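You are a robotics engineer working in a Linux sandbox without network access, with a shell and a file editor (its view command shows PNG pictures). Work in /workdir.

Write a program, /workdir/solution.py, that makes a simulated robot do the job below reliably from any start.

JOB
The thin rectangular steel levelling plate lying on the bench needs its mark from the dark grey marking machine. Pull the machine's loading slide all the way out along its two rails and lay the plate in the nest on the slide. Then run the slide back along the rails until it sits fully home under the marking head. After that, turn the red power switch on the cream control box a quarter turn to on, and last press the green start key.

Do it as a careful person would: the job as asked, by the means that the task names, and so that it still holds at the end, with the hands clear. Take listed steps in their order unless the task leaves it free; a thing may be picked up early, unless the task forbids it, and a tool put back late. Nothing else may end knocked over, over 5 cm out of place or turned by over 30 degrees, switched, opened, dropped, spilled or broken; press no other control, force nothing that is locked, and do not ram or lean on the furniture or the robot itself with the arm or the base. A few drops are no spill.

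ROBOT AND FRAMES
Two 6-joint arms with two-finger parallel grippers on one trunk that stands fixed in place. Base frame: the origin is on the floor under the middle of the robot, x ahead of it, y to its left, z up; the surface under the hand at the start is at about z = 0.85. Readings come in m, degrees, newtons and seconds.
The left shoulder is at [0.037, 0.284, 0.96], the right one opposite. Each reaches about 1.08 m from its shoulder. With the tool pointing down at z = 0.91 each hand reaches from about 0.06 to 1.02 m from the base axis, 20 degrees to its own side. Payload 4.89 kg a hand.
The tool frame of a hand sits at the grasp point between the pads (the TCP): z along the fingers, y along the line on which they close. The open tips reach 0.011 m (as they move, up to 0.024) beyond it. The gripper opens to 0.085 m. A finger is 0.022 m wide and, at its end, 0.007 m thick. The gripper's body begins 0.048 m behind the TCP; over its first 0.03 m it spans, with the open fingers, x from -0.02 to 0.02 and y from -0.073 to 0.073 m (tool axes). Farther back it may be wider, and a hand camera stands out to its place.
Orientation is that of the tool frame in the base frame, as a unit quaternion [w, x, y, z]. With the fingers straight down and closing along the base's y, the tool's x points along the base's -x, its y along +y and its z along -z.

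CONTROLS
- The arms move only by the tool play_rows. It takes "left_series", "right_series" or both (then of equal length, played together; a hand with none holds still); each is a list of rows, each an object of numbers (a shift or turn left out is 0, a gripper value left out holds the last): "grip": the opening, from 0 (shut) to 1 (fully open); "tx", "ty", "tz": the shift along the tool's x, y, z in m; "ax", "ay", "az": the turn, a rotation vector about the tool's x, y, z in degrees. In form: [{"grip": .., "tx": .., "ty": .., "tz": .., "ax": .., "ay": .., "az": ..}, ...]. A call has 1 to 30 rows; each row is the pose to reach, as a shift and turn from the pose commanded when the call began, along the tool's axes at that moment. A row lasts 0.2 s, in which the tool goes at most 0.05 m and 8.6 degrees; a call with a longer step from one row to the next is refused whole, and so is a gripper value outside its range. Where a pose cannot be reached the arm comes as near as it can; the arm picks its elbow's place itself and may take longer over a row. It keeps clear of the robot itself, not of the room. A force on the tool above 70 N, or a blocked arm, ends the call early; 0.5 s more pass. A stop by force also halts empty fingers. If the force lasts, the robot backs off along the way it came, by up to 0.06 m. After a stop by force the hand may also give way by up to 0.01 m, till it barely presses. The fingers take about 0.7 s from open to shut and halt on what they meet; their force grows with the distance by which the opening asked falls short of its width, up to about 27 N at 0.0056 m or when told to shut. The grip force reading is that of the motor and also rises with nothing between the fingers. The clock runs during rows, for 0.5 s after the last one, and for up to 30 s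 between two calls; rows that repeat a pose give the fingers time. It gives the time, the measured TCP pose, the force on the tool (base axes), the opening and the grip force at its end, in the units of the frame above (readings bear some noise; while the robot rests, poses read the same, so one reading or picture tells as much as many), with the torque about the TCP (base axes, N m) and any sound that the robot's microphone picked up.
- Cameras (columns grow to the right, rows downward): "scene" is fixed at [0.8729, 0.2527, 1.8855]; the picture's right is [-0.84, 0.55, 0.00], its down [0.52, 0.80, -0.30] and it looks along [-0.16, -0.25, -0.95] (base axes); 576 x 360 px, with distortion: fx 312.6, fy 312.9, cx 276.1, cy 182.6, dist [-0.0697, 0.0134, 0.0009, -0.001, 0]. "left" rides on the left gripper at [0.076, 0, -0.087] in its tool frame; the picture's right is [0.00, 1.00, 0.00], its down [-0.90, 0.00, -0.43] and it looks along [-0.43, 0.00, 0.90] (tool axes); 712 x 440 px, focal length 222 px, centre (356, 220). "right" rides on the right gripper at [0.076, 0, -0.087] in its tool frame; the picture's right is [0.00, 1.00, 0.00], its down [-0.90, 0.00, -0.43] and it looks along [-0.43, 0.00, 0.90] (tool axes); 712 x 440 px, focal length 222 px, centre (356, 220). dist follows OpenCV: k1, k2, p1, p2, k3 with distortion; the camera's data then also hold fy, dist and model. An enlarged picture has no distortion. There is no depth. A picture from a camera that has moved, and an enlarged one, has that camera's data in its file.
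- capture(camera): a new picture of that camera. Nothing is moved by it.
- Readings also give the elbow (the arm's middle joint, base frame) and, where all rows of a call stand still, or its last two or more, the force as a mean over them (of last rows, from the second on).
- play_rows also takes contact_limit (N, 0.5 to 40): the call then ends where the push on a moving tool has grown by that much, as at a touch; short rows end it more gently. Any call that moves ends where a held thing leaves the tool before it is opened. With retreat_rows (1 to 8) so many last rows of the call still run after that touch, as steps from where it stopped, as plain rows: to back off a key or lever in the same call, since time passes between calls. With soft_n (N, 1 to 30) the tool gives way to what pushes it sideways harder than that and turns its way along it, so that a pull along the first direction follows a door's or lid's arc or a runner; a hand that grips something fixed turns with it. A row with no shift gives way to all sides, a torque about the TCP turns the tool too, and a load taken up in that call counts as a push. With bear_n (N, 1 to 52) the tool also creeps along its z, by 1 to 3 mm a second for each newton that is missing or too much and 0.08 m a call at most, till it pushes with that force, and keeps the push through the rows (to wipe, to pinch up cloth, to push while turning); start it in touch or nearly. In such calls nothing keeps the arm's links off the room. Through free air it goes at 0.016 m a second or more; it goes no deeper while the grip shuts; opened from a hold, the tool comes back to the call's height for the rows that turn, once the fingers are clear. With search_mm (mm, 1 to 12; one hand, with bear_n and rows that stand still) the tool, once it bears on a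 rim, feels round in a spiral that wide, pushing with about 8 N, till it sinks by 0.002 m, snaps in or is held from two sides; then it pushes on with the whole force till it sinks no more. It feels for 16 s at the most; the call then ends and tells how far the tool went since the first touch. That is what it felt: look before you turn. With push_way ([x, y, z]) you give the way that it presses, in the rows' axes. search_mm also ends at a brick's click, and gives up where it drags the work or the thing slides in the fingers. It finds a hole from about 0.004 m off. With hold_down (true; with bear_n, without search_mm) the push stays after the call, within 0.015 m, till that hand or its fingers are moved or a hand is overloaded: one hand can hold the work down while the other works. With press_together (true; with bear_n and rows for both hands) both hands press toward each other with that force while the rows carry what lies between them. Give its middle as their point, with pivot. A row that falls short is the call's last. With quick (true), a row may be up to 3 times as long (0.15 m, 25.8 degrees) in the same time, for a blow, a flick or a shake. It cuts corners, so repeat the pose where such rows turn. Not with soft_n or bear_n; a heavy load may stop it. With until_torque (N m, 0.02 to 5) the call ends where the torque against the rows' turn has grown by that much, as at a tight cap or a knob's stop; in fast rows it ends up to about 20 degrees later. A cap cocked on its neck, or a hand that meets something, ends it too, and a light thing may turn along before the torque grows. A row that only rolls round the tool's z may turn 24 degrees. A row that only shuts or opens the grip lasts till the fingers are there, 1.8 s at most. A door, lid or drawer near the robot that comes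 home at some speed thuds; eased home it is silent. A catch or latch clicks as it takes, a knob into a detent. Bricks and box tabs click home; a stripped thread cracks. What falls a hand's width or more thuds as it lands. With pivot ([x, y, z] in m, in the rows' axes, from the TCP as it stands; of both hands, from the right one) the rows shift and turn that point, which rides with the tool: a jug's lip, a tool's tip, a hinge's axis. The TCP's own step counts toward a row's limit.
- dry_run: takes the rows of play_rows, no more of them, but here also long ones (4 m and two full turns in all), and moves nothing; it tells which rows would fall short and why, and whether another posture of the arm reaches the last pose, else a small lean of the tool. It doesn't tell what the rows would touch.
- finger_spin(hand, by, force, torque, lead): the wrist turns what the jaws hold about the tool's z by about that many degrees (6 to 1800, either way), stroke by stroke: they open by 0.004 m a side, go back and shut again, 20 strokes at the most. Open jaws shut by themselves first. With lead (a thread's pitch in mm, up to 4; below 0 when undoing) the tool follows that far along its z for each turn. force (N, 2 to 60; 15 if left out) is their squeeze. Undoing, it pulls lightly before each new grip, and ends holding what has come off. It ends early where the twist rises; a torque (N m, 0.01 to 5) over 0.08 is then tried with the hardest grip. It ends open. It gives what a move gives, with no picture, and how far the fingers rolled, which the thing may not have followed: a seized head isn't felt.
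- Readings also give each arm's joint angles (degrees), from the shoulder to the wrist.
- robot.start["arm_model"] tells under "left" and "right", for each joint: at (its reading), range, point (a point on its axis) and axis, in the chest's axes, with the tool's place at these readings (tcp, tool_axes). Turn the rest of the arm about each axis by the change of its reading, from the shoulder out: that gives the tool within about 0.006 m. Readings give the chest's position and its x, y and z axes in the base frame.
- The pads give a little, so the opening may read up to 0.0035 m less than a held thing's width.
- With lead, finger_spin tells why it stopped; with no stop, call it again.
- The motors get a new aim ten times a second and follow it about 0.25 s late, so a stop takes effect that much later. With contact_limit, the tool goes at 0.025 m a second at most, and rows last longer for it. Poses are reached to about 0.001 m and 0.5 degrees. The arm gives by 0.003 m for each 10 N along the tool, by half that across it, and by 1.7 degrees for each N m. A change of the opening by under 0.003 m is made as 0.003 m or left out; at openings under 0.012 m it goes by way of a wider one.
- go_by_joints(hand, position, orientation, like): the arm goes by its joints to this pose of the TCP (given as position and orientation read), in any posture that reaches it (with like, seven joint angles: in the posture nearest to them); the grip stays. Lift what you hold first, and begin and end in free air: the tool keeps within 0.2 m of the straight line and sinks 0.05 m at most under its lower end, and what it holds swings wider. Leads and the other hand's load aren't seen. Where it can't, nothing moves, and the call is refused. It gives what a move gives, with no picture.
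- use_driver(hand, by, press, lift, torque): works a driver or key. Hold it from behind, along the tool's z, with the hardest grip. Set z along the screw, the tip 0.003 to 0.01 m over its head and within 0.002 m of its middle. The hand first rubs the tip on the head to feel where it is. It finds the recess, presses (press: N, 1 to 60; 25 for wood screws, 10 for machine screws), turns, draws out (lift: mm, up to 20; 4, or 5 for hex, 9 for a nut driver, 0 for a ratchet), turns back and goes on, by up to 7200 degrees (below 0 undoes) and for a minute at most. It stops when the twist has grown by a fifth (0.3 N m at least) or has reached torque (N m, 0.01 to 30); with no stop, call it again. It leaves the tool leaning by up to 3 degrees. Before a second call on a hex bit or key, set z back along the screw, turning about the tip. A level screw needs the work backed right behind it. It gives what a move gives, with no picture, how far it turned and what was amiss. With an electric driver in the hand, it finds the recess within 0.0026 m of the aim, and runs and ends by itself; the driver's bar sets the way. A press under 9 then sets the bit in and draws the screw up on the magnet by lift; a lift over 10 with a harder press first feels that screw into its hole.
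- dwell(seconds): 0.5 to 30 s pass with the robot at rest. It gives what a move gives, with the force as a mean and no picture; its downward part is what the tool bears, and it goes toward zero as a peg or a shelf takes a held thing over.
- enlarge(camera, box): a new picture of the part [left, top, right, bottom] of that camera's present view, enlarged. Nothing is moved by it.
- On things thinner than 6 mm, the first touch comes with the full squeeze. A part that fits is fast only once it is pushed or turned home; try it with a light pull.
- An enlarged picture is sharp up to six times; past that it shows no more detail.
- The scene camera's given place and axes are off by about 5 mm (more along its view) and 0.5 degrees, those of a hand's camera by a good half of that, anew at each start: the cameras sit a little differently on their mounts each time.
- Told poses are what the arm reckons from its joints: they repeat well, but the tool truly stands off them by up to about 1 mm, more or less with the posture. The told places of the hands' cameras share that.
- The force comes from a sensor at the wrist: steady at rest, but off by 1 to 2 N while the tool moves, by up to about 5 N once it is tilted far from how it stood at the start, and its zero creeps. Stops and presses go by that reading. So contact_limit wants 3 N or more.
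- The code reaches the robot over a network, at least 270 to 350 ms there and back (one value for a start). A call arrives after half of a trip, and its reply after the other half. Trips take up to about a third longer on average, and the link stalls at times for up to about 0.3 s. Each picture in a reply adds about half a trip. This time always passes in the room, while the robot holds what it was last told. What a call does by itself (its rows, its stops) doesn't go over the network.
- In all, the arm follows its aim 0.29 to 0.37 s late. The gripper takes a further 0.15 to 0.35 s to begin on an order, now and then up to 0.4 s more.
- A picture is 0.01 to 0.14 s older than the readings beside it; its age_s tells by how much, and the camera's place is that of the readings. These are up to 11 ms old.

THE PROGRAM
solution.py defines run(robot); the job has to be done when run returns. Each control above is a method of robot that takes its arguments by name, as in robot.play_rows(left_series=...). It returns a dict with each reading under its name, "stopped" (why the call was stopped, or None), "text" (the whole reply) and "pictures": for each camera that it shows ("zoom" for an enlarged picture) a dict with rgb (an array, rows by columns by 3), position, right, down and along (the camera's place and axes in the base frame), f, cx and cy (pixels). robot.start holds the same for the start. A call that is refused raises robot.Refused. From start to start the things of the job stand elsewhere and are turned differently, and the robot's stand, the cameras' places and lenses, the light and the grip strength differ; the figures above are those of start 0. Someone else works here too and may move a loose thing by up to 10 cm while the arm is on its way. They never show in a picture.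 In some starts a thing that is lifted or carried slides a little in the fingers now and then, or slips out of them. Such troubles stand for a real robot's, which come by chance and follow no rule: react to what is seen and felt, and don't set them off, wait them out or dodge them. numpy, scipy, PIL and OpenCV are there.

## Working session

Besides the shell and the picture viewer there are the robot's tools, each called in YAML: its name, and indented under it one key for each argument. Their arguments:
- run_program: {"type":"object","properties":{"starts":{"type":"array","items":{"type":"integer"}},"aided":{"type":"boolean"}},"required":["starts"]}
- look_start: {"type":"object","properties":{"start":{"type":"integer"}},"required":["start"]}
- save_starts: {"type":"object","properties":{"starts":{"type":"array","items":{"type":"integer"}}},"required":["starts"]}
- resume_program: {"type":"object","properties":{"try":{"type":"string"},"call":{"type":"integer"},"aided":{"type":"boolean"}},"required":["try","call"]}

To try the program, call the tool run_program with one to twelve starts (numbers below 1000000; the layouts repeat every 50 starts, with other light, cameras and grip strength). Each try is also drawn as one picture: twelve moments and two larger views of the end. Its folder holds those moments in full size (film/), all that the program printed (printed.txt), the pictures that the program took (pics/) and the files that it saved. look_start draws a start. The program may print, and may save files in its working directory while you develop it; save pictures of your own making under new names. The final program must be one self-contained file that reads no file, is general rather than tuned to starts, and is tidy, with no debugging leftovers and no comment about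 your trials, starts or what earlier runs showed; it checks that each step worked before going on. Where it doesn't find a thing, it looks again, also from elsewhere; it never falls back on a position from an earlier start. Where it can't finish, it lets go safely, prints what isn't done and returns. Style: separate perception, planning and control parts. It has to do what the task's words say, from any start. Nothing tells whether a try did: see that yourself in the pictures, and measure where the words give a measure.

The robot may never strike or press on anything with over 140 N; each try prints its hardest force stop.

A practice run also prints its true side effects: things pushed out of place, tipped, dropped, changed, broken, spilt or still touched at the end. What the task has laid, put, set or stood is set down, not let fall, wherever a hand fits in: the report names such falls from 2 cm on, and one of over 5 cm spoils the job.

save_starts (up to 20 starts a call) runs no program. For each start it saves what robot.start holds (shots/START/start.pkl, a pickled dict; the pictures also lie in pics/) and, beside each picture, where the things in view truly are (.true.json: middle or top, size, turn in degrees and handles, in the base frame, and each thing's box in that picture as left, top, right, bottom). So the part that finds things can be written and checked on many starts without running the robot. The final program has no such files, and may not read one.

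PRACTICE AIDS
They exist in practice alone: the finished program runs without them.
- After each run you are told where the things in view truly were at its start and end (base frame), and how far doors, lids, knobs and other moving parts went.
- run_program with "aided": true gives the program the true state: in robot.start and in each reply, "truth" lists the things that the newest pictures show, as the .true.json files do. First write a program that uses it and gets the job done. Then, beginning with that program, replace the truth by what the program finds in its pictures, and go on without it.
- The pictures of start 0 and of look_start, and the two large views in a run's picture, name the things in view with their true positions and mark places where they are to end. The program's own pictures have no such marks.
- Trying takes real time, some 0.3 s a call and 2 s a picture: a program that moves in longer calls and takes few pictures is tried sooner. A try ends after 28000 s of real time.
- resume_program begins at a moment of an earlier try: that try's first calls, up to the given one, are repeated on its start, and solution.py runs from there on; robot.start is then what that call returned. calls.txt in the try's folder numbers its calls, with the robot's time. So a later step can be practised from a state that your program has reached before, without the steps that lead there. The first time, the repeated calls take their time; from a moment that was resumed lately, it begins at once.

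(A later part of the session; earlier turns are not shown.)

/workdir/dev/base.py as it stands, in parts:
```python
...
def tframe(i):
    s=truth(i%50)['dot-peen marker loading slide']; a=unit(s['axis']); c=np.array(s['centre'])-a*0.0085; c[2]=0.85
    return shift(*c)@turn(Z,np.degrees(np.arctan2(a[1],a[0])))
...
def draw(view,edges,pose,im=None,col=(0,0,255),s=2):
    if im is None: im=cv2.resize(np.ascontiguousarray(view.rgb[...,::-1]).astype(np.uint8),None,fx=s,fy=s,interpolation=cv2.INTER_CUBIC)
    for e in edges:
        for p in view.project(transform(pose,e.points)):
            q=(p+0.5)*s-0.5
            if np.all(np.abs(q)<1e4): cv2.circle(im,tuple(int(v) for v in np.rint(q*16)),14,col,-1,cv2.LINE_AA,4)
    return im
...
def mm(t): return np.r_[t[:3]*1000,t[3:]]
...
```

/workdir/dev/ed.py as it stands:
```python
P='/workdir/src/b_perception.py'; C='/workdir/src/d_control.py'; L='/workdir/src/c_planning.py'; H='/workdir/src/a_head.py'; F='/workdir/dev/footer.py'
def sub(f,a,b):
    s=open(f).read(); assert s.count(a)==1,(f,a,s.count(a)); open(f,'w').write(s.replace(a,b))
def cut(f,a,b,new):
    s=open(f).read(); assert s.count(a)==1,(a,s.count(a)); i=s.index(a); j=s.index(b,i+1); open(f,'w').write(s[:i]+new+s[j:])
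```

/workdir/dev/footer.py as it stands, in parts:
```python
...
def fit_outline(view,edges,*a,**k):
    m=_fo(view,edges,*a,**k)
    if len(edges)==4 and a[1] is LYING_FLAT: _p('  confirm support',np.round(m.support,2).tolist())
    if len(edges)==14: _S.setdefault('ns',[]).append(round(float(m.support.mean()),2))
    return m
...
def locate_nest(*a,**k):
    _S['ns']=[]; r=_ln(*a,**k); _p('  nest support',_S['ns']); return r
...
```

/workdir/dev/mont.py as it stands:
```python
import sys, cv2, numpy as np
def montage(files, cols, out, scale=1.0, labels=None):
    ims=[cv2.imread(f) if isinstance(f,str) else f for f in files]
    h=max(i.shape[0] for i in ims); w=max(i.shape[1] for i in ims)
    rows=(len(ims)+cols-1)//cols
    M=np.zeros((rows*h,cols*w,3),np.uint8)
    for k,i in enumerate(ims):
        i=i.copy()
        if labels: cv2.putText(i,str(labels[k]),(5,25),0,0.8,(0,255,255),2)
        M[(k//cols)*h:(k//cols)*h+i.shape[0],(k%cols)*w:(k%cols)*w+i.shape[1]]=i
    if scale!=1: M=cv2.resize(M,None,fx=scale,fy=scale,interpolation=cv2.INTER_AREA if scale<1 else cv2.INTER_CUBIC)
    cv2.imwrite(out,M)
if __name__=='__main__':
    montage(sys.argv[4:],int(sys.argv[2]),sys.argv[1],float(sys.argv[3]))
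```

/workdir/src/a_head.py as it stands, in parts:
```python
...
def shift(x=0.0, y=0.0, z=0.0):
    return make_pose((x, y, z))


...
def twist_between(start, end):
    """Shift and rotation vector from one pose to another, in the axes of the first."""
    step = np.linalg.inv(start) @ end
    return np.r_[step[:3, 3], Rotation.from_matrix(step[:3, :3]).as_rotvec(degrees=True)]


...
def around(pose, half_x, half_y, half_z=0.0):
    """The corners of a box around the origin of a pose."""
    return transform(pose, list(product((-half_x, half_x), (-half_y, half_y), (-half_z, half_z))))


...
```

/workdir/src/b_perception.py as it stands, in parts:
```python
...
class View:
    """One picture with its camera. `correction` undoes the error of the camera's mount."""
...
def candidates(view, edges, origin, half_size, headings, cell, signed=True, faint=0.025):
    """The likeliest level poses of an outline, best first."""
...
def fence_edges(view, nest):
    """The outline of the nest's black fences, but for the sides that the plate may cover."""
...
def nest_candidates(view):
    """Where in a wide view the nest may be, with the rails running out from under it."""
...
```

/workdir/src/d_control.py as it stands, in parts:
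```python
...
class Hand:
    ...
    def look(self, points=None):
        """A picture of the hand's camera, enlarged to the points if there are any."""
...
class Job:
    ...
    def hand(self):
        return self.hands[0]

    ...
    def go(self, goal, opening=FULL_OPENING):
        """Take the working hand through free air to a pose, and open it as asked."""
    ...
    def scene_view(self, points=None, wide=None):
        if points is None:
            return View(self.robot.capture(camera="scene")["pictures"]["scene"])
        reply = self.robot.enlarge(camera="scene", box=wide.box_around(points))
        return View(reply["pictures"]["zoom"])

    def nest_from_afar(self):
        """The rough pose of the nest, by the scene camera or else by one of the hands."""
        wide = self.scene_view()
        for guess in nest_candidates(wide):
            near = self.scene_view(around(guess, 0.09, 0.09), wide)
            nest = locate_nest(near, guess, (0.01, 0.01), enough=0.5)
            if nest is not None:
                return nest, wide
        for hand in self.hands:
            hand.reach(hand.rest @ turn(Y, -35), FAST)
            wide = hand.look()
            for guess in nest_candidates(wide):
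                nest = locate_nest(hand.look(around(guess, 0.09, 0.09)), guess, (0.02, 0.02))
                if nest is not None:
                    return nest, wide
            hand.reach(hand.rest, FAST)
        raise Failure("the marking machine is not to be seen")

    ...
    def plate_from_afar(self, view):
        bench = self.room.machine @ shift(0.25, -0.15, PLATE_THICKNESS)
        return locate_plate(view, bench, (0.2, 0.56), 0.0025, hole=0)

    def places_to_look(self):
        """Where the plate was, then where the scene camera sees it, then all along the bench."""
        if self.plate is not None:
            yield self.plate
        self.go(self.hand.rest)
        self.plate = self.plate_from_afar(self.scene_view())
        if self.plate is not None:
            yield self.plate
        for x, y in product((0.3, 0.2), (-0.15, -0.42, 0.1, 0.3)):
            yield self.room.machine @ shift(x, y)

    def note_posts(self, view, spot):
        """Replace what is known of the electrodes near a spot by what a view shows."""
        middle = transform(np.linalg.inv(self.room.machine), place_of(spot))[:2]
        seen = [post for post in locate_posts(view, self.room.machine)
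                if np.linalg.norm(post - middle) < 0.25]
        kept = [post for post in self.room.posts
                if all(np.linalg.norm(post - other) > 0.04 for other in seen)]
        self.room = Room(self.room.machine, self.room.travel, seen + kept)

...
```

run_program:
  starts: [26,28,29,25,27]
  aided: true

```text
start 26: the program ran to its end; ended at 341 s after 171 calls; force stops 0; side effects: none; picture: runs/017_start26/film.png
truly, at the start (base frame, m): dot-peen marker loading slide middle [0.871, 0.006, 0.894], slid to 0.0 (shut 0.0, open 0.17); one hundred by fifty millimetre levelling plate middle [0.801, 0.445, 0.851], turned 7.0 degrees; dot-peen marker marking nest top [0.877, 0.0, 0.9], turned -135.0 degrees; dot-peen marker power switch middle [0.684, -0.076, 0.916], turned to 0.0 degrees (shut 0.0, open 90.0); dot-peen marker start key middle [0.589, -0.179, 0.92], slid to -0.0 (shut 0.0, open 0.005); dot-peen marker text dial middle [0.634, -0.125, 0.916], turned to -0.0 degrees (shut 0.0, open 90.0); dot-peen marker stylus middle [0.877, 0.0, 1.046], slid to 0.0 (shut 0.0, open 0.047)
truly, at the end (base frame, m): dot-peen marker loading slide middle [0.871, 0.006, 0.894], slid to 0.0 (shut 0.0, open 0.17); one hundred by fifty millimetre levelling plate middle [0.875, 0.002, 0.903], turned 45.0 degrees; dot-peen marker marking nest top [0.877, 0.0, 0.9], turned -135.0 degrees; dot-peen marker power switch middle [0.684, -0.076, 0.916], turned to 90.0 degrees (shut 0.0, open 90.0); dot-peen marker start key middle [0.589, -0.179, 0.92], slid to -0.0 (shut 0.0, open 0.005)
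truly, parts that move: dot-peen marker loading slide slides from 0 (shut) to 170 (open) mm: 0 at the start, 0 to 170 on the way, 0 at the end; dot-peen marker power switch turns from 0 (shut) to 90 (open) degrees: 0 at the start, 0 to 90 on the way, 90 at the end; dot-peen marker start key slides from 0 (shut) to 5 (open) mm: -0 at the start, -0 to 4.2 on the way, -0 at the end; dot-peen marker text dial turns from 0 (shut) to 90 (open) degrees: -0 at the start, -0 to -0 on the way, -0 at the end; dot-peen marker stylus slides from 0 (shut) to 47 (open) mm: 0 at the start, 0 to 45.6 on the way, 45.6 at the end; caps drawer slides from 0 (shut) to 464 (open) mm: 0 at the start, 0 to 0 on the way, 0 at the end; bushes drawer slides from 0 (shut) to 464 (open) mm: 0 at the start, 0 to 0 on the way, 0 at the end; tip dresser dressing head slides from 0 (shut) to 112 (open) mm: -0 at the start, -0 to -0 on the way, -0 at the end
calibrate find_plate pull_slide_out pick_plate seat_plate find_plate seat_plate push_slide_home find_plate pull_slide_out pick_plate carry_plate lay_plate seat_plate push_slide_home read_panel read_panel
The plate is loaded, the power is on and the start key has been pressed.

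start 28: the program ran to its end; ended at 382 s after 181 calls; force stops 0; side effects: none; picture: runs/017_start28/film.png
truly, at the start (base frame, m): dot-peen marker loading slide middle [0.871, -0.065, 0.894], slid to 0.0 (shut 0.0, open 0.17); one hundred by fifty millimetre levelling plate middle [0.663, 0.064, 0.851], turned -32.0 degrees; dot-peen marker marking nest top [0.877, -0.071, 0.9], turned -135.0 degrees; dot-peen marker power switch middle [0.684, -0.146, 0.916], turned to 0.0 degrees (shut 0.0, open 90.0); dot-peen marker start key middle [0.589, -0.25, 0.92], slid to -0.0 (shut 0.0, open 0.005); dot-peen marker text dial middle [0.634, -0.196, 0.916], turned to -0.0 degrees (shut 0.0, open 90.0); dot-peen marker stylus middle [0.877, -0.071, 1.046], slid to 0.0 (shut 0.0, open 0.047)
truly, at the end (base frame, m): dot-peen marker loading slide middle [0.871, -0.065, 0.894], slid to 0.0 (shut 0.0, open 0.17); one hundred by fifty millimetre levelling plate middle [0.875, -0.069, 0.903], turned 45.0 degrees; dot-peen marker marking nest top [0.877, -0.071, 0.9], turned -135.0 degrees; dot-peen marker power switch middle [0.684, -0.146, 0.916], turned to 90.0 degrees (shut 0.0, open 90.0); dot-peen marker start key middle [0.589, -0.25, 0.92], slid to -0.0 (shut 0.0, open 0.005); dot-peen marker text dial middle [0.634, -0.196, 0.916], turned to -0.0 degrees (shut 0.0, open 90.0)
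truly, parts that move: dot-peen marker loading slide slides from 0 (shut) to 170 (open) mm: 0 at the start, 0 to 170 on the way, 0 at the end; dot-peen marker power switch turns from 0 (shut) to 90 (open) degrees: 0 at the start, 0 to 90 on the way, 90 at the end; dot-peen marker start key slides from 0 (shut) to 5 (open) mm: -0 at the start, -0 to 4.4 on the way, -0 at the end; dot-peen marker text dial turns from 0 (shut) to 90 (open) degrees: -0 at the start, -0 to -0 on the way, -0 at the end; dot-peen marker stylus slides from 0 (shut) to 47 (open) mm: 0 at the start, 0 to 45.6 on the way, 0.3 at the end; caps drawer slides from 0 (shut) to 464 (open) mm: 0 at the start, 0 to 0 on the way, 0 at the end; bushes drawer slides from 0 (shut) to 464 (open) mm: 0 at the start, 0 to 0 on the way, 0 at the end; tip dresser power switch turns from 0 (shut) to 90 (open) degrees: 0 at the start, 0 to 0 on the way, 0 at the end
calibrate find_plate slide_plate find_plate pull_slide_out pick_plate seat_plate find_plate seat_plate push_slide_home find_plate pull_slide_out pick_plate carry_plate lay_plate seat_plate push_slide_home read_panel read_panel
The plate is loaded, the power is on and the start key has been pressed.

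start 29: the program ran to its end; ended at 237 s after 125 calls; force stops 0; side effects: none; picture: runs/017_start29/film.png
truly, at the start (base frame, m): dot-peen marker loading slide middle [0.906, -0.1, 0.894], slid to 0.0 (shut 0.0, open 0.17); one hundred by fifty millimetre levelling plate middle [0.877, 0.137, 0.851], turned 4.0 degrees; dot-peen marker marking nest top [0.912, -0.106, 0.9], turned -135.0 degrees; dot-peen marker power switch middle [0.719, -0.182, 0.916], turned to 0.0 degrees (shut 0.0, open 90.0); dot-peen marker start key middle [0.624, -0.285, 0.92], slid to -0.0 (shut 0.0, open 0.005); dot-peen marker text dial middle [0.669, -0.231, 0.916], turned to -0.0 degrees (shut 0.0, open 90.0); mushroomed electrode middle [0.866, 0.258, 0.88], turned -135.0 degrees; dot-peen marker stylus middle [0.912, -0.106, 1.046], slid to 0.0 (shut 0.0, open 0.047)
truly, at the end (base frame, m): dot-peen marker loading slide middle [0.906, -0.1, 0.894], slid to 0.0 (shut 0.0, open 0.17); one hundred by fifty millimetre levelling plate middle [0.911, -0.104, 0.903], turned 45.0 degrees; dot-peen marker marking nest top [0.912, -0.106, 0.9], turned -135.0 degrees; dot-peen marker power switch middle [0.719, -0.182, 0.916], turned to 90.0 degrees (shut 0.0, open 90.0); dot-peen marker start key middle [0.624, -0.285, 0.92], slid to -0.0 (shut 0.0, open 0.005); dot-peen marker text dial middle [0.669, -0.231, 0.916], turned to -0.0 degrees (shut 0.0, open 90.0)
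truly, parts that move: dot-peen marker loading slide slides from 0 (shut) to 170 (open) mm: 0 at the start, 0 to 170 on the way, 0 at the end; dot-peen marker power switch turns from 0 (shut) to 90 (open) degrees: 0 at the start, 0 to 90 on the way, 90 at the end; dot-peen marker start key slides from 0 (shut) to 5 (open) mm: -0 at the start, -0 to 4.6 on the way, -0 at the end; dot-peen marker text dial turns from 0 (shut) to 90 (open) degrees: -0 at the start, -0 to -0 on the way, -0 at the end; dot-peen marker stylus slides from 0 (shut) to 47 (open) mm: 0 at the start, 0 to 45.6 on the way, 0.3 at the end; caps drawer slides from 0 (shut) to 464 (open) mm: 0 at the start, 0 to 0 on the way, 0 at the end; bushes drawer slides from 0 (shut) to 464 (open) mm: 0 at the start, 0 to 0 on the way, 0 at the end; tip dresser dressing head slides from 0 (shut) to 112 (open) mm: -0 at the start, -0 to -0 on the way, -0 at the end
calibrate find_plate pull_slide_out pick_plate seat_plate find_plate pick_plate carry_plate find_plate pick_plate carry_plate lay_plate seat_plate push_slide_home read_panel read_panel
The plate is loaded, the power is on and the start key has been pressed.

start 25: the program ran to its end; ended at 337 s after 162 calls; force stops 0; side effects: none; picture: runs/017_start25/film.png
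truly, at the start (base frame, m): dot-peen marker loading slide middle [0.871, -0.065, 0.894], slid to 0.0 (shut 0.0, open 0.17); one hundred by fifty millimetre levelling plate middle [0.788, 0.263, 0.851], turned 79.0 degrees; dot-peen marker marking nest top [0.877, -0.071, 0.9], turned -135.0 degrees; dot-peen marker power switch middle [0.684, -0.146, 0.916], turned to 0.0 degrees (shut 0.0, open 90.0); dot-peen marker start key middle [0.589, -0.25, 0.92], slid to -0.0 (shut 0.0, open 0.005); dot-peen marker text dial middle [0.634, -0.196, 0.916], turned to -0.0 degrees (shut 0.0, open 90.0); dot-peen marker stylus middle [0.877, -0.071, 1.046], slid to 0.0 (shut 0.0, open 0.047)
truly, at the end (base frame, m): dot-peen marker loading slide middle [0.871, -0.065, 0.894], slid to 0.0 (shut 0.0, open 0.17); one hundred by fifty millimetre levelling plate middle [0.876, -0.069, 0.903], turned 45.0 degrees; dot-peen marker marking nest top [0.877, -0.071, 0.9], turned -135.0 degrees; dot-peen marker power switch middle [0.684, -0.146, 0.916], turned to 90.0 degrees (shut 0.0, open 90.0); dot-peen marker start key middle [0.589, -0.25, 0.92], slid to -0.0 (shut 0.0, open 0.005); dot-peen marker text dial middle [0.634, -0.196, 0.916], turned to -0.0 degrees (shut 0.0, open 90.0)
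truly, parts that move: dot-peen marker loading slide slides from 0 (shut) to 170 (open) mm: 0 at the start, 0 to 170 on the way, 0 at the end; dot-peen marker power switch turns from 0 (shut) to 90 (open) degrees: 0 at the start, 0 to 90 on the way, 90 at the end; dot-peen marker start key slides from 0 (shut) to 5 (open) mm: -0 at the start, -0 to 4.3 on the way, -0 at the end; dot-peen marker text dial turns from 0 (shut) to 90 (open) degrees: -0 at the start, -0 to -0 on the way, -0 at the end; dot-peen marker stylus slides from 0 (shut) to 47 (open) mm: 0 at the start, 0 to 45.6 on the way, 0.3 at the end; caps drawer slides from 0 (shut) to 464 (open) mm: 0 at the start, 0 to 0 on the way, 0 at the end; bushes drawer slides from 0 (shut) to 464 (open) mm: 0 at the start, 0 to 0 on the way, 0 at the end; tip dresser power switch turns from 0 (shut) to 90 (open) degrees: 0 at the start, 0 to 0 on the way, 0 at the end
calibrate find_plate pull_slide_out pick_plate seat_plate find_plate seat_plate push_slide_home find_plate pull_slide_out pick_plate carry_plate lay_plate seat_plate push_slide_home read_panel read_panel
The plate is loaded, the power is on and the start key has been pressed.

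start 27: the program ran to its end; ended at 334 s after 164 calls; force stops 0; side effects: none; picture: runs/017_start27/film.png
truly, at the start (base frame, m): dot-peen marker loading slide middle [0.835, -0.029, 0.894], slid to 0.0 (shut 0.0, open 0.17); one hundred by fifty millimetre levelling plate middle [0.743, 0.284, 0.851], turned -169.0 degrees; dot-peen marker marking nest top [0.841, -0.035, 0.9], turned -135.0 degrees; dot-peen marker power switch middle [0.648, -0.111, 0.916], turned to 0.0 degrees (shut 0.0, open 90.0); dot-peen marker start key middle [0.554, -0.214, 0.92], slid to -0.0 (shut 0.0, open 0.005); dot-peen marker text dial middle [0.599, -0.16, 0.916], turned to -0.0 degrees (shut 0.0, open 90.0)
truly, at the end (base frame, m): dot-peen marker loading slide middle [0.835, -0.029, 0.894], slid to 0.0 (shut 0.0, open 0.17); one hundred by fifty millimetre levelling plate middle [0.84, -0.034, 0.903], turned -135.0 degrees; dot-peen marker marking nest top [0.841, -0.035, 0.9], turned -135.0 degrees; dot-peen marker power switch middle [0.648, -0.111, 0.916], turned to 90.0 degrees (shut 0.0, open 90.0); dot-peen marker start key middle [0.554, -0.214, 0.92], slid to -0.0 (shut 0.0, open 0.005); dot-peen marker text dial middle [0.599, -0.16, 0.916], turned to -0.0 degrees (shut 0.0, open 90.0)
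truly, parts that move: dot-peen marker loading slide slides from 0 (shut) to 170 (open) mm: 0 at the start, 0 to 170 on the way, 0 at the end; dot-peen marker power switch turns from 0 (shut) to 90 (open) degrees: 0 at the start, 0 to 90 on the way, 90 at the end; dot-peen marker start key slides from 0 (shut) to 5 (open) mm: -0 at the start, -0 to 4.6 on the way, -0 at the end; dot-peen marker text dial turns from 0 (shut) to 90 (open) degrees: -0 at the start, -0 to -0 on the way, -0 at the end; caps drawer slides from 0 (shut) to 464 (open) mm: 0 at the start, 0 to 0 on the way, 0 at the end; dot-peen marker stylus slides from 0 (shut) to 47 (open) mm: 0 at the start, 0 to 45.6 on the way, 45.6 at the end; bushes drawer slides from 0 (shut) to 464 (open) mm: 0 at the start, 0 to 0 on the way, 0 at the end; tip dresser dressing head slides from 0 (shut) to 112 (open) mm: -0 at the start, -0 to -0 on the way, -0 at the end
calibrate find_plate pull_slide_out pick_plate seat_plate find_plate seat_plate push_slide_home find_plate pull_slide_out pick_plate carry_plate lay_plate seat_plate push_slide_home read_panel read_panel
The plate is loaded, the power is on and the start key has been pressed.
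```

```bash
cd /workdir; for s in 26 28 29 25 27; do echo == $s; sed -n '/DROP/,/>run_in/p' runs/017_start$s/trace.txt | grep -E "DROP|TRUE plate|>push_slide|>pull_slide|locate_plate -> \[|locate_plate_on_slide -> \[|left the tool" | sed -E 's/^ +//; s/\[[0-9]+\] (capture|enlarge) (left|right|scene) //; s/ W\[.*//' | uniq | cut -c1-110; done
```

```text
== 26
DROP at 0.06451172000000224
TRUE plate [0.83, 0.197, 0.878] yaw 45.0 tilt 32 slide 0.17
>push_slide_home t=161.4
TRUE plate [0.844, 0.201, 0.851] yaw 43.0 tilt 0 slide 0.0
locate_plate -> [ 160.4 -118.1    3.1][88.  0.  0.]
TRUE plate [0.844, 0.201, 0.851] yaw 43.0 tilt 0 slide 0.0
locate_plate -> [ 164.4 -118.6    3.1][-91.7   0.   -0. ]
>pull_slide_out t=204.4
TRUE plate [0.844, 0.201, 0.851] yaw 43.0 tilt 0 slide 0.17
TRUE plate [0.843, 0.201, 0.852] yaw 43.0 tilt 0 slide 0.17
TRUE plate [0.756, 0.121, 0.917] yaw 45.0 tilt 0 slide 0.17
TRUE plate [0.755, 0.122, 0.903] yaw 45.0 tilt 4 slide 0.17
locate_plate_on_slide -> [171.3   0.5  55. ][90.2  0.1 -3.5]
== 28
DROP at 0.06590779999999723
TRUE plate [0.682, -0.024, 0.879] yaw 45.0 tilt 33 slide 0.17
locate_plate -> [160.8  99.3   3.1][88.3  0.   0. ]
TRUE plate [0.682, -0.024, 0.879] yaw 45.0 tilt 33 slide 0.17
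>push_slide_home t=193.5
TRUE plate [0.677, -0.04, 0.851] yaw 45.0 tilt 0 slide -0.0
locate_plate -> [162.2 120.8   3.4][-90.5   0.   -0. ]
>pull_slide_out t=230.3
TRUE plate [0.677, -0.04, 0.851] yaw 45.0 tilt 0 slide 0.17
TRUE plate [0.677, -0.04, 0.852] yaw 45.0 tilt 0 slide 0.17
TRUE plate [0.755, 0.05, 0.917] yaw 45.0 tilt 0 slide 0.17
TRUE plate [0.755, 0.051, 0.903] yaw 45.0 tilt 4 slide 0.17
locate_plate_on_slide -> [173.4  -0.   55.4][89.8 -0.1 -3.5]
== 29
DROP at 0.0685943000000043
TRUE plate [0.892, 0.111, 0.851] yaw 39.0 tilt 0 slide 0.17
locate_plate -> [ 166.7 -139.3    3.6][-95.8  -0.   -0. ]
TRUE plate [0.892, 0.111, 0.851] yaw 39.0 tilt 0 slide 0.17
TRUE plate [0.892, 0.111, 0.852] yaw 39.0 tilt 0 slide 0.17
[61] 114.8 l 15r  [ 169.4 -141.    46.2][-89.9   0.    0. ] w0.0373 F[-0.3, -0.3, 0.0] T[0.03, -0.05, -0.01]  
TRUE plate [0.893, 0.113, 0.851] yaw 40.0 tilt 0 slide 0.17
locate_plate -> [ 167.8 -139.7    3.6][-94.7   0.   -0. ]
TRUE plate [0.893, 0.113, 0.851] yaw 40.0 tilt 0 slide 0.17
TRUE plate [0.892, 0.113, 0.852] yaw 40.0 tilt 0 slide 0.17
TRUE plate [0.791, 0.017, 0.917] yaw 45.0 tilt 1 slide 0.17
TRUE plate [0.791, 0.016, 0.903] yaw 45.0 tilt 4 slide 0.17
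locate_plate_on_slide -> [171.8   0.8  55. ][89.6  0.1 -3.5]
== 25
DROP at 0.07158932000001005
TRUE plate [0.841, 0.125, 0.876] yaw 45.0 tilt 30 slide 0.17
>push_slide_home t=152.4
TRUE plate [0.846, 0.13, 0.851] yaw 45.0 tilt 0 slide 0.0
locate_plate -> [ 163.2 -117.4    2.9][89.6 -0.  -0. ]
TRUE plate [0.846, 0.13, 0.851] yaw 45.0 tilt 0 slide 0.0
locate_plate -> [ 164.2 -119.     3.3][-89.7   0.   -0. ]
>pull_slide_out t=195.7
TRUE plate [0.846, 0.13, 0.851] yaw 45.0 tilt 0 slide 0.17
TRUE plate [0.846, 0.13, 0.852] yaw 45.0 tilt 0 slide 0.17
TRUE plate [0.755, 0.051, 0.917] yaw 45.0 tilt 0 slide 0.17
TRUE plate [0.755, 0.052, 0.903] yaw 45.0 tilt 4 slide 0.17
locate_plate_on_slide -> [172.9   0.2  55. ][90.1  0.1 -3.5]
== 27
DROP at 0.07585027999999147
TRUE plate [0.79, 0.169, 0.879] yaw -155.0 tilt 30 slide 0.17
>push_slide_home t=151.2
TRUE plate [0.807, 0.165, 0.851] yaw -133.0 tilt 0 slide 0.0
locate_plate -> [ 158.3 -121.2    2.9][92.6 -0.   0. ]
TRUE plate [0.807, 0.165, 0.851] yaw -133.0 tilt 0 slide 0.0
locate_plate -> [ 164.9 -117.4    3.6][-87.5   0.   -0. ]
>pull_slide_out t=192.4
TRUE plate [0.807, 0.165, 0.851] yaw -133.0 tilt 0 slide 0.17
TRUE plate [0.807, 0.165, 0.852] yaw -133.0 tilt 0 slide 0.17
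TRUE plate [0.719, 0.087, 0.916] yaw -135.0 tilt 1 slide 0.17
TRUE plate [0.72, 0.087, 0.903] yaw -135.0 tilt 4 slide 0.17
locate_plate_on_slide -> [171.6  -0.3  55.3][89.7 -0.  -3.5]
```

View /workdir/runs/017_start28/film.png

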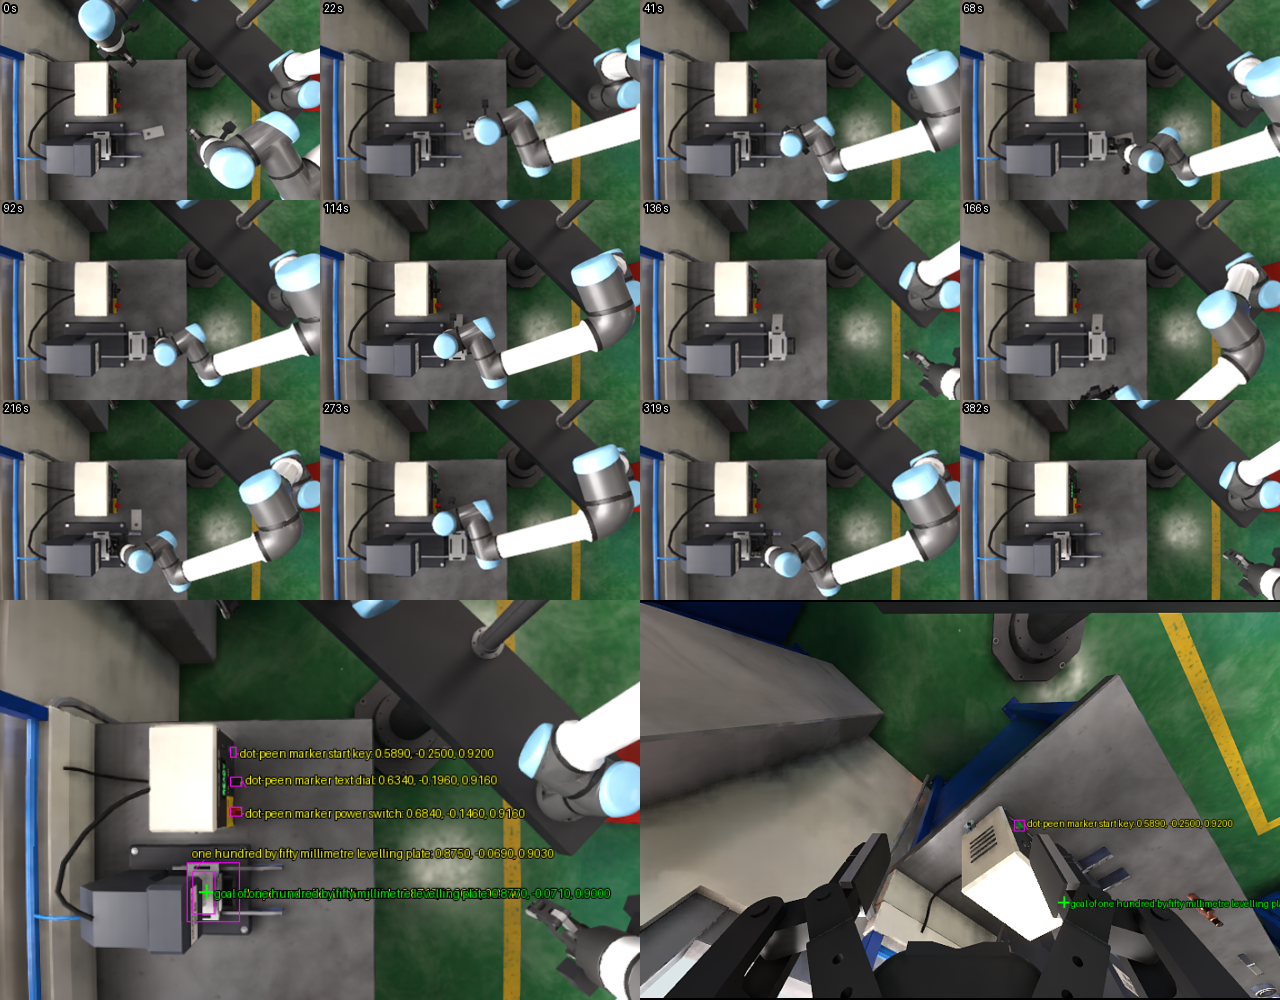

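```bash
cd /workdir/dev; python3 - <<'E'
from ed import *
cut(C,'    def places_to_look(self):','    def note_posts','''    def places_to_look(self):
        """Where the plate was, then where the scene camera sees it, then all along the bench."""
        if self.plate is not None:
            yield self.plate
        self.go(self.hand.rest)
        glimpse = self.plate_from_afar(self.scene_view())
        if glimpse is not None:
            yield glimpse
        if not self.slide_out:
            for x, y in product((0.3, 0.2), (-0.15, -0.42, 0.1, 0.3)):
                yield self.room.machine @ shift(x, y)

''')
E
cd ..; for d in runs/012_* runs/015_* runs/016_*; do echo -n "$(basename $d): "; sed -n '1,/>calibrate/p' $d/trace.txt | grep -E "nest support|capture" | sed -E 's/.*nest support \[([0-9.]+), ([0-9.]+).*/\1\/\2/; s/.*capture (scene|left|right).*/\1/' | tr '\n' ' '; echo; done
```

```text
012_start1: scene 0.8/0.36 
012_start10: scene 0.45/0.26 0.17/0.26 0.23/0.25 0.18/0.17 0.11/0.15 left 0.46/0.41 
012_start11: scene 0.7/0.33 
012_start4: scene 0.78/0.44 
012_start6: scene 0.51/0.27 
012_start7: scene 0.64/0.31 
012_start8: scene 0.84/0.27 
012_start9: scene 0.91/0.65 
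015_start12: scene 0.46/0.29 0.16/0.26 0.19/0.21 0.21/0.14 0.21/0.19 left 0.85/0.56 
015_start13: scene 0.71/0.3 
015_start14: scene 0.71/0.26 
015_start15: scene 0.98/0.33 
015_start16: scene 0.52/0.29 
015_start18: scene 0.98/0.32 
015_start19: scene 0.5/0.21 0.19/0.26 0.25/0.21 0.17/0.11 0.16/0.25 left 0.76/0.54 
015_start20: scene 0.63/0.39 
015_start21: scene 0.43/0.28 0.19/0.2 0.13/0.2 0.06/0.21 0.29/0.21 left 0.44/0.39 
015_start22: scene 0.98/0.67 
015_start23: scene 0.93/0.39 
015_start5: scene 0.74/0.5 
016_start24: scene 0.78/0.32 
016_start25: scene 0.64/0.34 
016_start26: scene 0.49/0.26 0.23/0.16 0.23/0.19 0.19/0.15 0.21/0.15 left 0.79/0.79 
016_start27: scene 0.91/0.38 
016_start28: scene 0.44/0.31 0.24/0.11 0.26/0.2 0.13/0.07 0.1/0.26 left 0.78/0.5 
016_start29: scene 0.98/0.5 
```

```bash
cd /workdir; cat dev/base.py; ls runs/015_start21/pics | head -20; sed -n 1,30p runs/015_start21/trace.txt | cut -c1-150
```

```text
import sys,time,pickle,json,glob,os; sys.path.insert(0,'/workdir/dev')
from truth import *
from mont import montage
exec(''.join(open(f).read() for f in sorted(glob.glob('/workdir/src/[a-d]_*.py'))))
def tframe(i):
    s=truth(i%50)['dot-peen marker loading slide']; a=unit(s['axis']); c=np.array(s['centre'])-a*0.0085; c[2]=0.85
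    return shift(*c)@turn(Z,np.degrees(np.arctan2(a[1],a[0])))
def tplate(i):
    p=truth(i%50)['one hundred by fifty millimetre levelling plate']; return shift(*p['centre'][:2],0.853)@turn(Z,p['yaw'])
np.set_printoptions(precision=2,suppress=True,linewidth=200)
def draw(view,edges,pose,im=None,col=(0,0,255),s=2):
    if im is None: im=cv2.resize(np.ascontiguousarray(view.rgb[...,::-1]).astype(np.uint8),None,fx=s,fy=s,interpolation=cv2.INTER_CUBIC)
    for e in edges:
        for p in view.project(transform(pose,e.points)):
            q=(p+0.5)*s-0.5
            if np.all(np.abs(q)<1e4): cv2.circle(im,tuple(int(v) for v in np.rint(q*16)),14,col,-1,cv2.LINE_AA,4)
    return im
def saved(r): return pickle.load(open(f'/workdir/runs/{r}/saved.pkl','rb'))
def mm(t): return np.r_[t[:3]*1000,t[3:]]
def rpose(r,n):
    q=r[n+'_orientation']; return make_pose(r[n+'_position'],Rotation.from_quat([q[1],q[2],q[3],q[0]]).as_matrix())
def smount(i,n='left'):
    s=start(i); return np.linalg.inv(rpose(s,n))@View(s['pictures'][n]).told
import re
def runpic(run,n,corr=None):
    d=sorted(glob.glob(f"/workdir/runs/{run}*"))[0]
    calls=[int(l.split()[0]) for l in open(d+'/calls.txt') if l.split()[3] in('capture','enlarge')]
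    f=sorted(x for x in glob.glob(d+'/pics/*.png') if '/000_' not in x)[calls.index(n)]
    p=json.load(open(f[:-4]+'.json')); p['rgb']=cv2.imread(f)[...,::-1]
    if corr is None:
        m=re.findall(r'calib (\[.*\])',open(d+'/trace.txt' if os.path.exists(d+'/trace.txt') else d+'/printed.txt').read())
        corr=from_twist(np.array(eval(m[0]))*[1e-3,1e-3,1e-3,1,1,1]) if m and p.get('dist') is None and p['position'][2]<1.5 else np.eye(4)
    return View(p,corr)
000_left.json
000_left.png
000_right.json
000_right.png
000_scene.json
000_scene.png
006_scene.json
006_scene.png
007_zoom.json
007_zoom.png
008_zoom.json
008_zoom.png
009_zoom.json
009_zoom.png
010_zoom.json
010_zoom.png
011_zoom.json
011_zoom.png
014_left.json
014_left.png
>survey t=0
  [1] 1.4 l 3r  [ 545.2  247.6 1219.6][180.    0.1  -0. ] w0.0851 F[1.0, 0.6, 0.0] T[-0.1, 0.13, -0.01]  
  [2] 3.5 l 6r  [ 420.7  380.  1220.7][-180.     0.2    0.2] w0.0851 F[0.8, -0.2, -0.6] T[0.03, 0.13, 0.01]  
  [3] 5.3 r 4r  [ 653.2 -299.3 1220.1][180.    0.1  -0. ] w0.0851 F[-0.1, -0.4, 0.2] T[0.04, 0.0, -0.03]  
  [4] 7.8 r 8r  [ 420.5 -380.1 1219.5][180.    0.1  -0.1] w0.0851 F[-0.4, 0.2, 0.3] T[-0.04, -0.04, 0.0]  
  [5] capture scene TRUE plate [0.866, 0.283, 0.851] yaw -4.0 tilt 0 slide 0.0
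  [6] enlarge scene TRUE plate [0.866, 0.283, 0.851] yaw -4.0 tilt 0 slide 0.0
  locate_nest -> None cpu 0.1
    nest support [0.43, 0.28, 0.24, 0.16, 0.17]
  [7] enlarge scene TRUE plate [0.866, 0.283, 0.851] yaw -4.0 tilt 0 slide 0.0
  locate_nest -> None cpu 0.1
    nest support [0.19, 0.2, 0.21, 0.15, 0.19]
  [8] enlarge scene TRUE plate [0.866, 0.283, 0.851] yaw -4.0 tilt 0 slide 0.0
  locate_nest -> None cpu 0.1
    nest support [0.13, 0.2, 0.14, 0.17, 0.21]
  [9] enlarge scene TRUE plate [0.866, 0.283, 0.851] yaw -4.0 tilt 0 slide 0.0
  locate_nest -> None cpu 0.1
    nest support [0.06, 0.21, 0.11, 0.14, 0.04]
  [10] enlarge scene TRUE plate [0.866, 0.283, 0.851] yaw -4.0 tilt 0 slide 0.0
  locate_nest -> None cpu 0.1
    nest support [0.29, 0.21, 0.14, 0.14, 0.17]
  [11] 14.4 l 7r  [ 419.6  379.6 1219.7][180.   34.4  -0.1] w0.0851 F[1.4, 1.2, 0.6] T[-0.13, 0.22, -0.1]  
  [12] capture left TRUE plate [0.866, 0.283, 0.851] yaw -4.0 tilt 0 slide 0.0
  [13] enlarge left TRUE plate [0.866, 0.283, 0.851] yaw -4.0 tilt 0 slide 0.0
  locate_nest -> [884.4  -1.1 903.3][135.3   0.   -0. ] W[884.4  -1.1 903.3] h135.3 cpu 0.1
    nest support [0.44, 0.39, 0.71, 0.1, 0.21]
  locate_posts -> ([ 294. -628.], [ 294. -547.], [  60. -634.]) cpu 0.1
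    support [[1.0, 1.0, 1.0, 1.0, 0.95], [0.32, 1.0, 0.75, 1.0, 0.45]]
  locate_plate -> [ 208.1 -194.1    2.9][40.3  0.   0. ] W[873.  283.3 852.9] h175.6 cpu 0.2
  >calibrate t=14.4
```

```bash
cd /workdir; cat > dev/p15.py <<'E'
from base import *
import base
def best(view,guess,hs):
    edges=fence_edges(view,guess)
    rough=candidates(view,edges,guess,hs,np.arange(-4,5,2),0.001,faint=0.2)
    ms=[fit_outline(view,edges,p,(0.002,0.002,0.003,0.1,0.1,1.5),0.002,faint=12.0) for p in rough]
    return max(ms,key=lambda m:m.support.mean())
ims=[]
for d in sorted(glob.glob('/workdir/runs/01[256]_*')):
    r=os.path.basename(d); i=int(r.split('start')[1]); T=tframe(i)@shift(z=0.05)
    calls=[(int(l.split()[0]),l.split()[3]) for l in open(d+'/calls.txt') if l.split()[3] in('capture','enlarge')]
    def pic(n):
        f=sorted(x for x in glob.glob(d+'/pics/*.png') if '/000_' not in x)[[c for c,_ in calls].index(n)]
        p=json.load(open(f[:-4]+'.json')); p['rgb']=cv2.imread(f)[...,::-1]; return View(p)
    wide=pic(calls[0][0]); c=nest_candidates(wide); z=pic(calls[1][0]); m=best(z,c[0],(0.01,0.01))
    print(r,'cand0 err',mm(twist_between(T,c[0]))[[0,1,5]].round(),'fit',round(m.support.mean(),2),mm(twist_between(T,m.pose))[[0,1,2,5]].round(1))
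    if m.support.mean()<0.52: ims.append(cv2.resize(draw(z,fence_edges(z,m.pose),m.pose,s=1),(432,270)))
ims+= [ims[0]*0]*(9-len(ims))
cv2.imwrite('/workdir/dev/m1.png',np.vstack([np.hstack(ims[k:k+3]) for k in (0,3,6)]))
E
cd dev; python3 p15.py
```

```text
012_start1 cand0 err [ 4. -5.  1.] fit 0.8 [ 2.6 -4.   1.4  0.3]
012_start10 cand0 err [ 0.  2. -3.] fit 0.45 [-2.7  0.5  0.4  0. ]
012_start11 cand0 err [ 7. -1. -3.] fit 0.7 [ 4.5 -3.2  0.5 -0.2]
012_start4 cand0 err [ 8. -6.  1.] fit 0.78 [ 6.6 -5.9  1.9 -0.4]
012_start6 cand0 err [-13.  -2.   1.] fit 0.51 [-11.6  -0.6   1.6   0.5]
012_start7 cand0 err [-5.  4.  1.] fit 0.64 [-3.6  4.7  0.2  0.3]
012_start8 cand0 err [ 4. -2.  0.] fit 0.84 [ 3.7 -1.1  1.3 -0.2]
012_start9 cand0 err [-10.  -8.   1.] fit 0.91 [-9.1 -7.4  1.6  0.2]
015_start12 cand0 err [-5. 15.  1.] fit 0.46 [-6.8 15.4  0.1 -0.6]
015_start13 cand0 err [ 8. -2.  1.] fit 0.71 [ 7.7 -1.6 -0.   0.1]
015_start14 cand0 err [4. 6. 1.] fit 0.71 [2.9 6.8 1.2 0.3]
015_start15 cand0 err [13.  8.  1.] fit 0.98 [10.8  9.7 -1.6 -0.2]
015_start16 cand0 err [-12. -13.  -3.] fit 0.52 [-11.4 -13.5  -0.4   0.2]
015_start18 cand0 err [2. 1. 1.] fit 0.98 [ 2.4  2.6  2.  -0.5]
015_start19 cand0 err [-16.  -3.   1.] fit 0.5 [-14.3  -1.2  -0.3  -0.5]
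015_start20 cand0 err [ 0. 10.  1.] fit 0.63 [ 0.4  9.5  0.4 -0.3]
015_start21 cand0 err [ 5. -6.  1.] fit 0.43 [ 5.3 -4.7  0.2  0. ]
015_start22 cand0 err [ 0. -1.  1.] fit 0.98 [ 0.4 -0.   2.2 -0.3]
015_start23 cand0 err [ 7. -5.  1.] fit 0.93 [ 5.1 -5.  -0.8  0.2]
015_start5 cand0 err [-7. -8.  1.] fit 0.74 [-6.8 -7.7  1.3  0.3]
016_start24 cand0 err [-2.  5.  1.] fit 0.78 [-0.2  6.7  0.  -0.2]
016_start25 cand0 err [4. 2. 1.] fit 0.64 [ 1.1  1.9 -1.3 -0.1]
016_start26 cand0 err [-4. -0.  1.] fit 0.49 [-5.3  1.4  1.1 -0.1]
016_start27 cand0 err [-10.  -6.   1.] fit 0.92 [-9.8 -6.6 -2.2  0.3]
016_start28 cand0 err [-10.  -1.   1.] fit 0.44 [-7.4  0.   0.3  0.5]
016_start29 cand0 err [2. 4. 1.] fit 0.98 [ 2.6  5.6 -0.4 -0.4]
```

View /workdir/dev/m1.png

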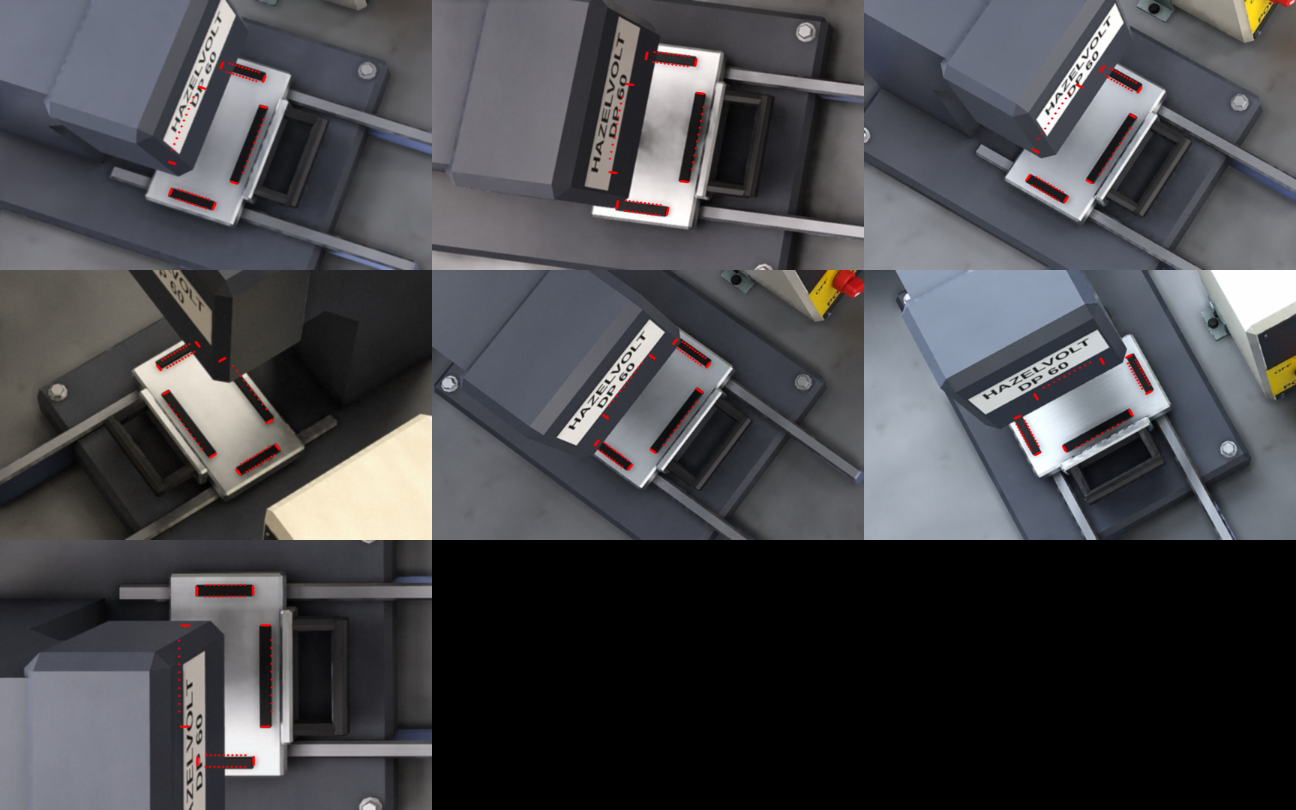

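```bash
cd /workdir/dev; python3 - <<'E'
from ed import *
sub(C,'locate_nest(near, guess, (0.01, 0.01), enough=0.5)','locate_nest(near, guess, (0.01, 0.01), enough=0.4)')
sub(C,'''                nest = locate_nest(hand.look(around(guess, 0.09, 0.09)), guess, (0.02, 0.02))
''','''                near = hand.look(around(guess, 0.09, 0.09))
                nest = locate_nest(near, guess, (0.02, 0.02), enough=0.55)
''')
E
cd ..; awk 'length>100{print FILENAME":"FNR": "$0}' src/*.py; python3 -m pyflakes --version; python3 -m pycodestyle --version; python3 -m ruff --version
```

```text
src/b_perception.py:127:     score, heading, us, vs = search_flat(view, edges, origin, half_size, headings, cell, signed, faint)
src/b_perception.py:223:             edges.append(line(first + lift, last + lift, bright, np.linalg.norm(last - first) / 10.5))
src/b_perception.py:243:     matches = [fit_outline(view, edges, pose, (0.002, 0.002, 0.003, 0.1, 0.1, 1.5), 0.002, faint=12.0)
src/b_perception.py:291:         fit_plate(view, origin @ shift(side * SEAT_OFFSET, along) @ turn(Y, -side * slope) @ turn(Z, 90),
src/b_perception.py:307:     match = fit_outline(view, edges, nest, (0.0015, 0, 0.0005, 0, 0, 0.5), 0.0015, signed=False, faint=5.0)
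src/b_perception.py:336:         outline = view.project(around(middle, 1.5 * POST_RADIUS, 1.5 * POST_RADIUS, 0.6 * POST_HEIGHT))
src/b_perception.py:352:     match = fit_outline(view, edges, guess @ shift(0, *middle), (0.005, 0.003, 0.003, 0.1, 0.1, 0.3),
src/c_planning.py:94:     corners = [(x * PLATE_LENGTH, y * PLATE_WIDTH, -radius) for x, y in product((-0.5, 0.5), repeat=2)]
src/c_planning.py:191:     """Whether one long side of the plate is clear of its fence and both ends are clear of theirs."""
src/c_planning.py:260:         return self.choose(([Stroke([frame @ pointing((0, 0, 0), azimuth, lean) @ shift(z=-standoff)])
src/c_planning.py:269:             return Stroke([first @ above, first, last, last @ above], HANDLE_OPENING, tuple(SLIDE_PARTS))
src/c_planning.py:320:         ways += [[raised(lifted, max(high - low, 0)), station(goal, 0, 0, high), goal] for goal in goals]
src/c_planning.py:335:             first = plate @ pointing((offset, 0, 0), azimuth, lean) @ by_tip(DRAG_OPENING, np.sign(lean))
src/c_planning.py:341:                            for offset, lean in product((0, 0.012, -0.012, 0.04, -0.04), (0, 20, 35, 48)))
src/c_planning.py:380:             return Stroke([panel @ shift(*key + depth * X) @ touch for depth in (0.04, 0.008, -KEY_TRAVEL)],
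src/c_planning.py:383:         return self.choose([stroke(lean, roll)] for roll, lean in product((0, 25, -25), (45, 55, 35)))
src/d_control.py:36:             self.play([dict(zip(ROW_KEYS, twist_between(self.pose, pose).tolist())) for pose in part],
src/d_control.py:51:         """Go to a pose near by as exactly as the joints allow. Tells whether nothing came between."""
src/d_control.py:144:         """Measure the mount of the working hand's camera, with the bare bench behind the fingers."""
src/d_control.py:192:             if stroke := self.assign(lambda planner: planner.viewpoint(nest, azimuths, leans, standoff)):
src/d_control.py:198:         """The nest near where it should be, or else anywhere along the rails; and the view of it."""
src/d_control.py:208:         """The nest as a view shows it, while the slide stands still and the plate may hide a part."""
src/d_control.py:275:         """The pose of the panel, the switch's angle, the key's place and whether the power is on."""
src/d_control.py:279:             stroke = self.assign(lambda planner: planner.viewpoint(middle, azimuths, (45, 55), standoff))
src/d_control.py:314:         """Move the held slide to near its stop, then feel for the stop, pushing harder as needed."""
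src/d_control.py:369:         if not self.planner().allows(stroke._replace(poses=[hand.pose, raised(grasp, 0.02), grasp]), 0):
src/d_control.py:431:         """Take the plate from the bench to the nest. Tells whether it left the hand over the slide."""
src/d_control.py:443:         """Look at the plate on the slide and nudge it into its seat. Tells whether it lies there."""
src/d_control.py:460:             hand.reach(raised(hand.pose, max(place_of(hand.rest)[2] - place_of(hand.pose)[2], 0)), FAST)
src/d_control.py:463:         self.room = Room(levelled(nest, BENCH_HEIGHT), 0.0, locate_posts(wide, nest @ shift(z=-NEST_HEIGHT)))
src/d_control.py:501:             stroke = self.begin(lambda planner: planner.turn_switch(panel, angle), "turn the switch")
src/d_control.py:513:         stroke = self.begin(lambda planner: planner.press_key(self.panel, self.key), "press the key")
python3.13: No module named pyflakes
python3.13: No module named pycodestyle
python3.13: No module named ruff
```

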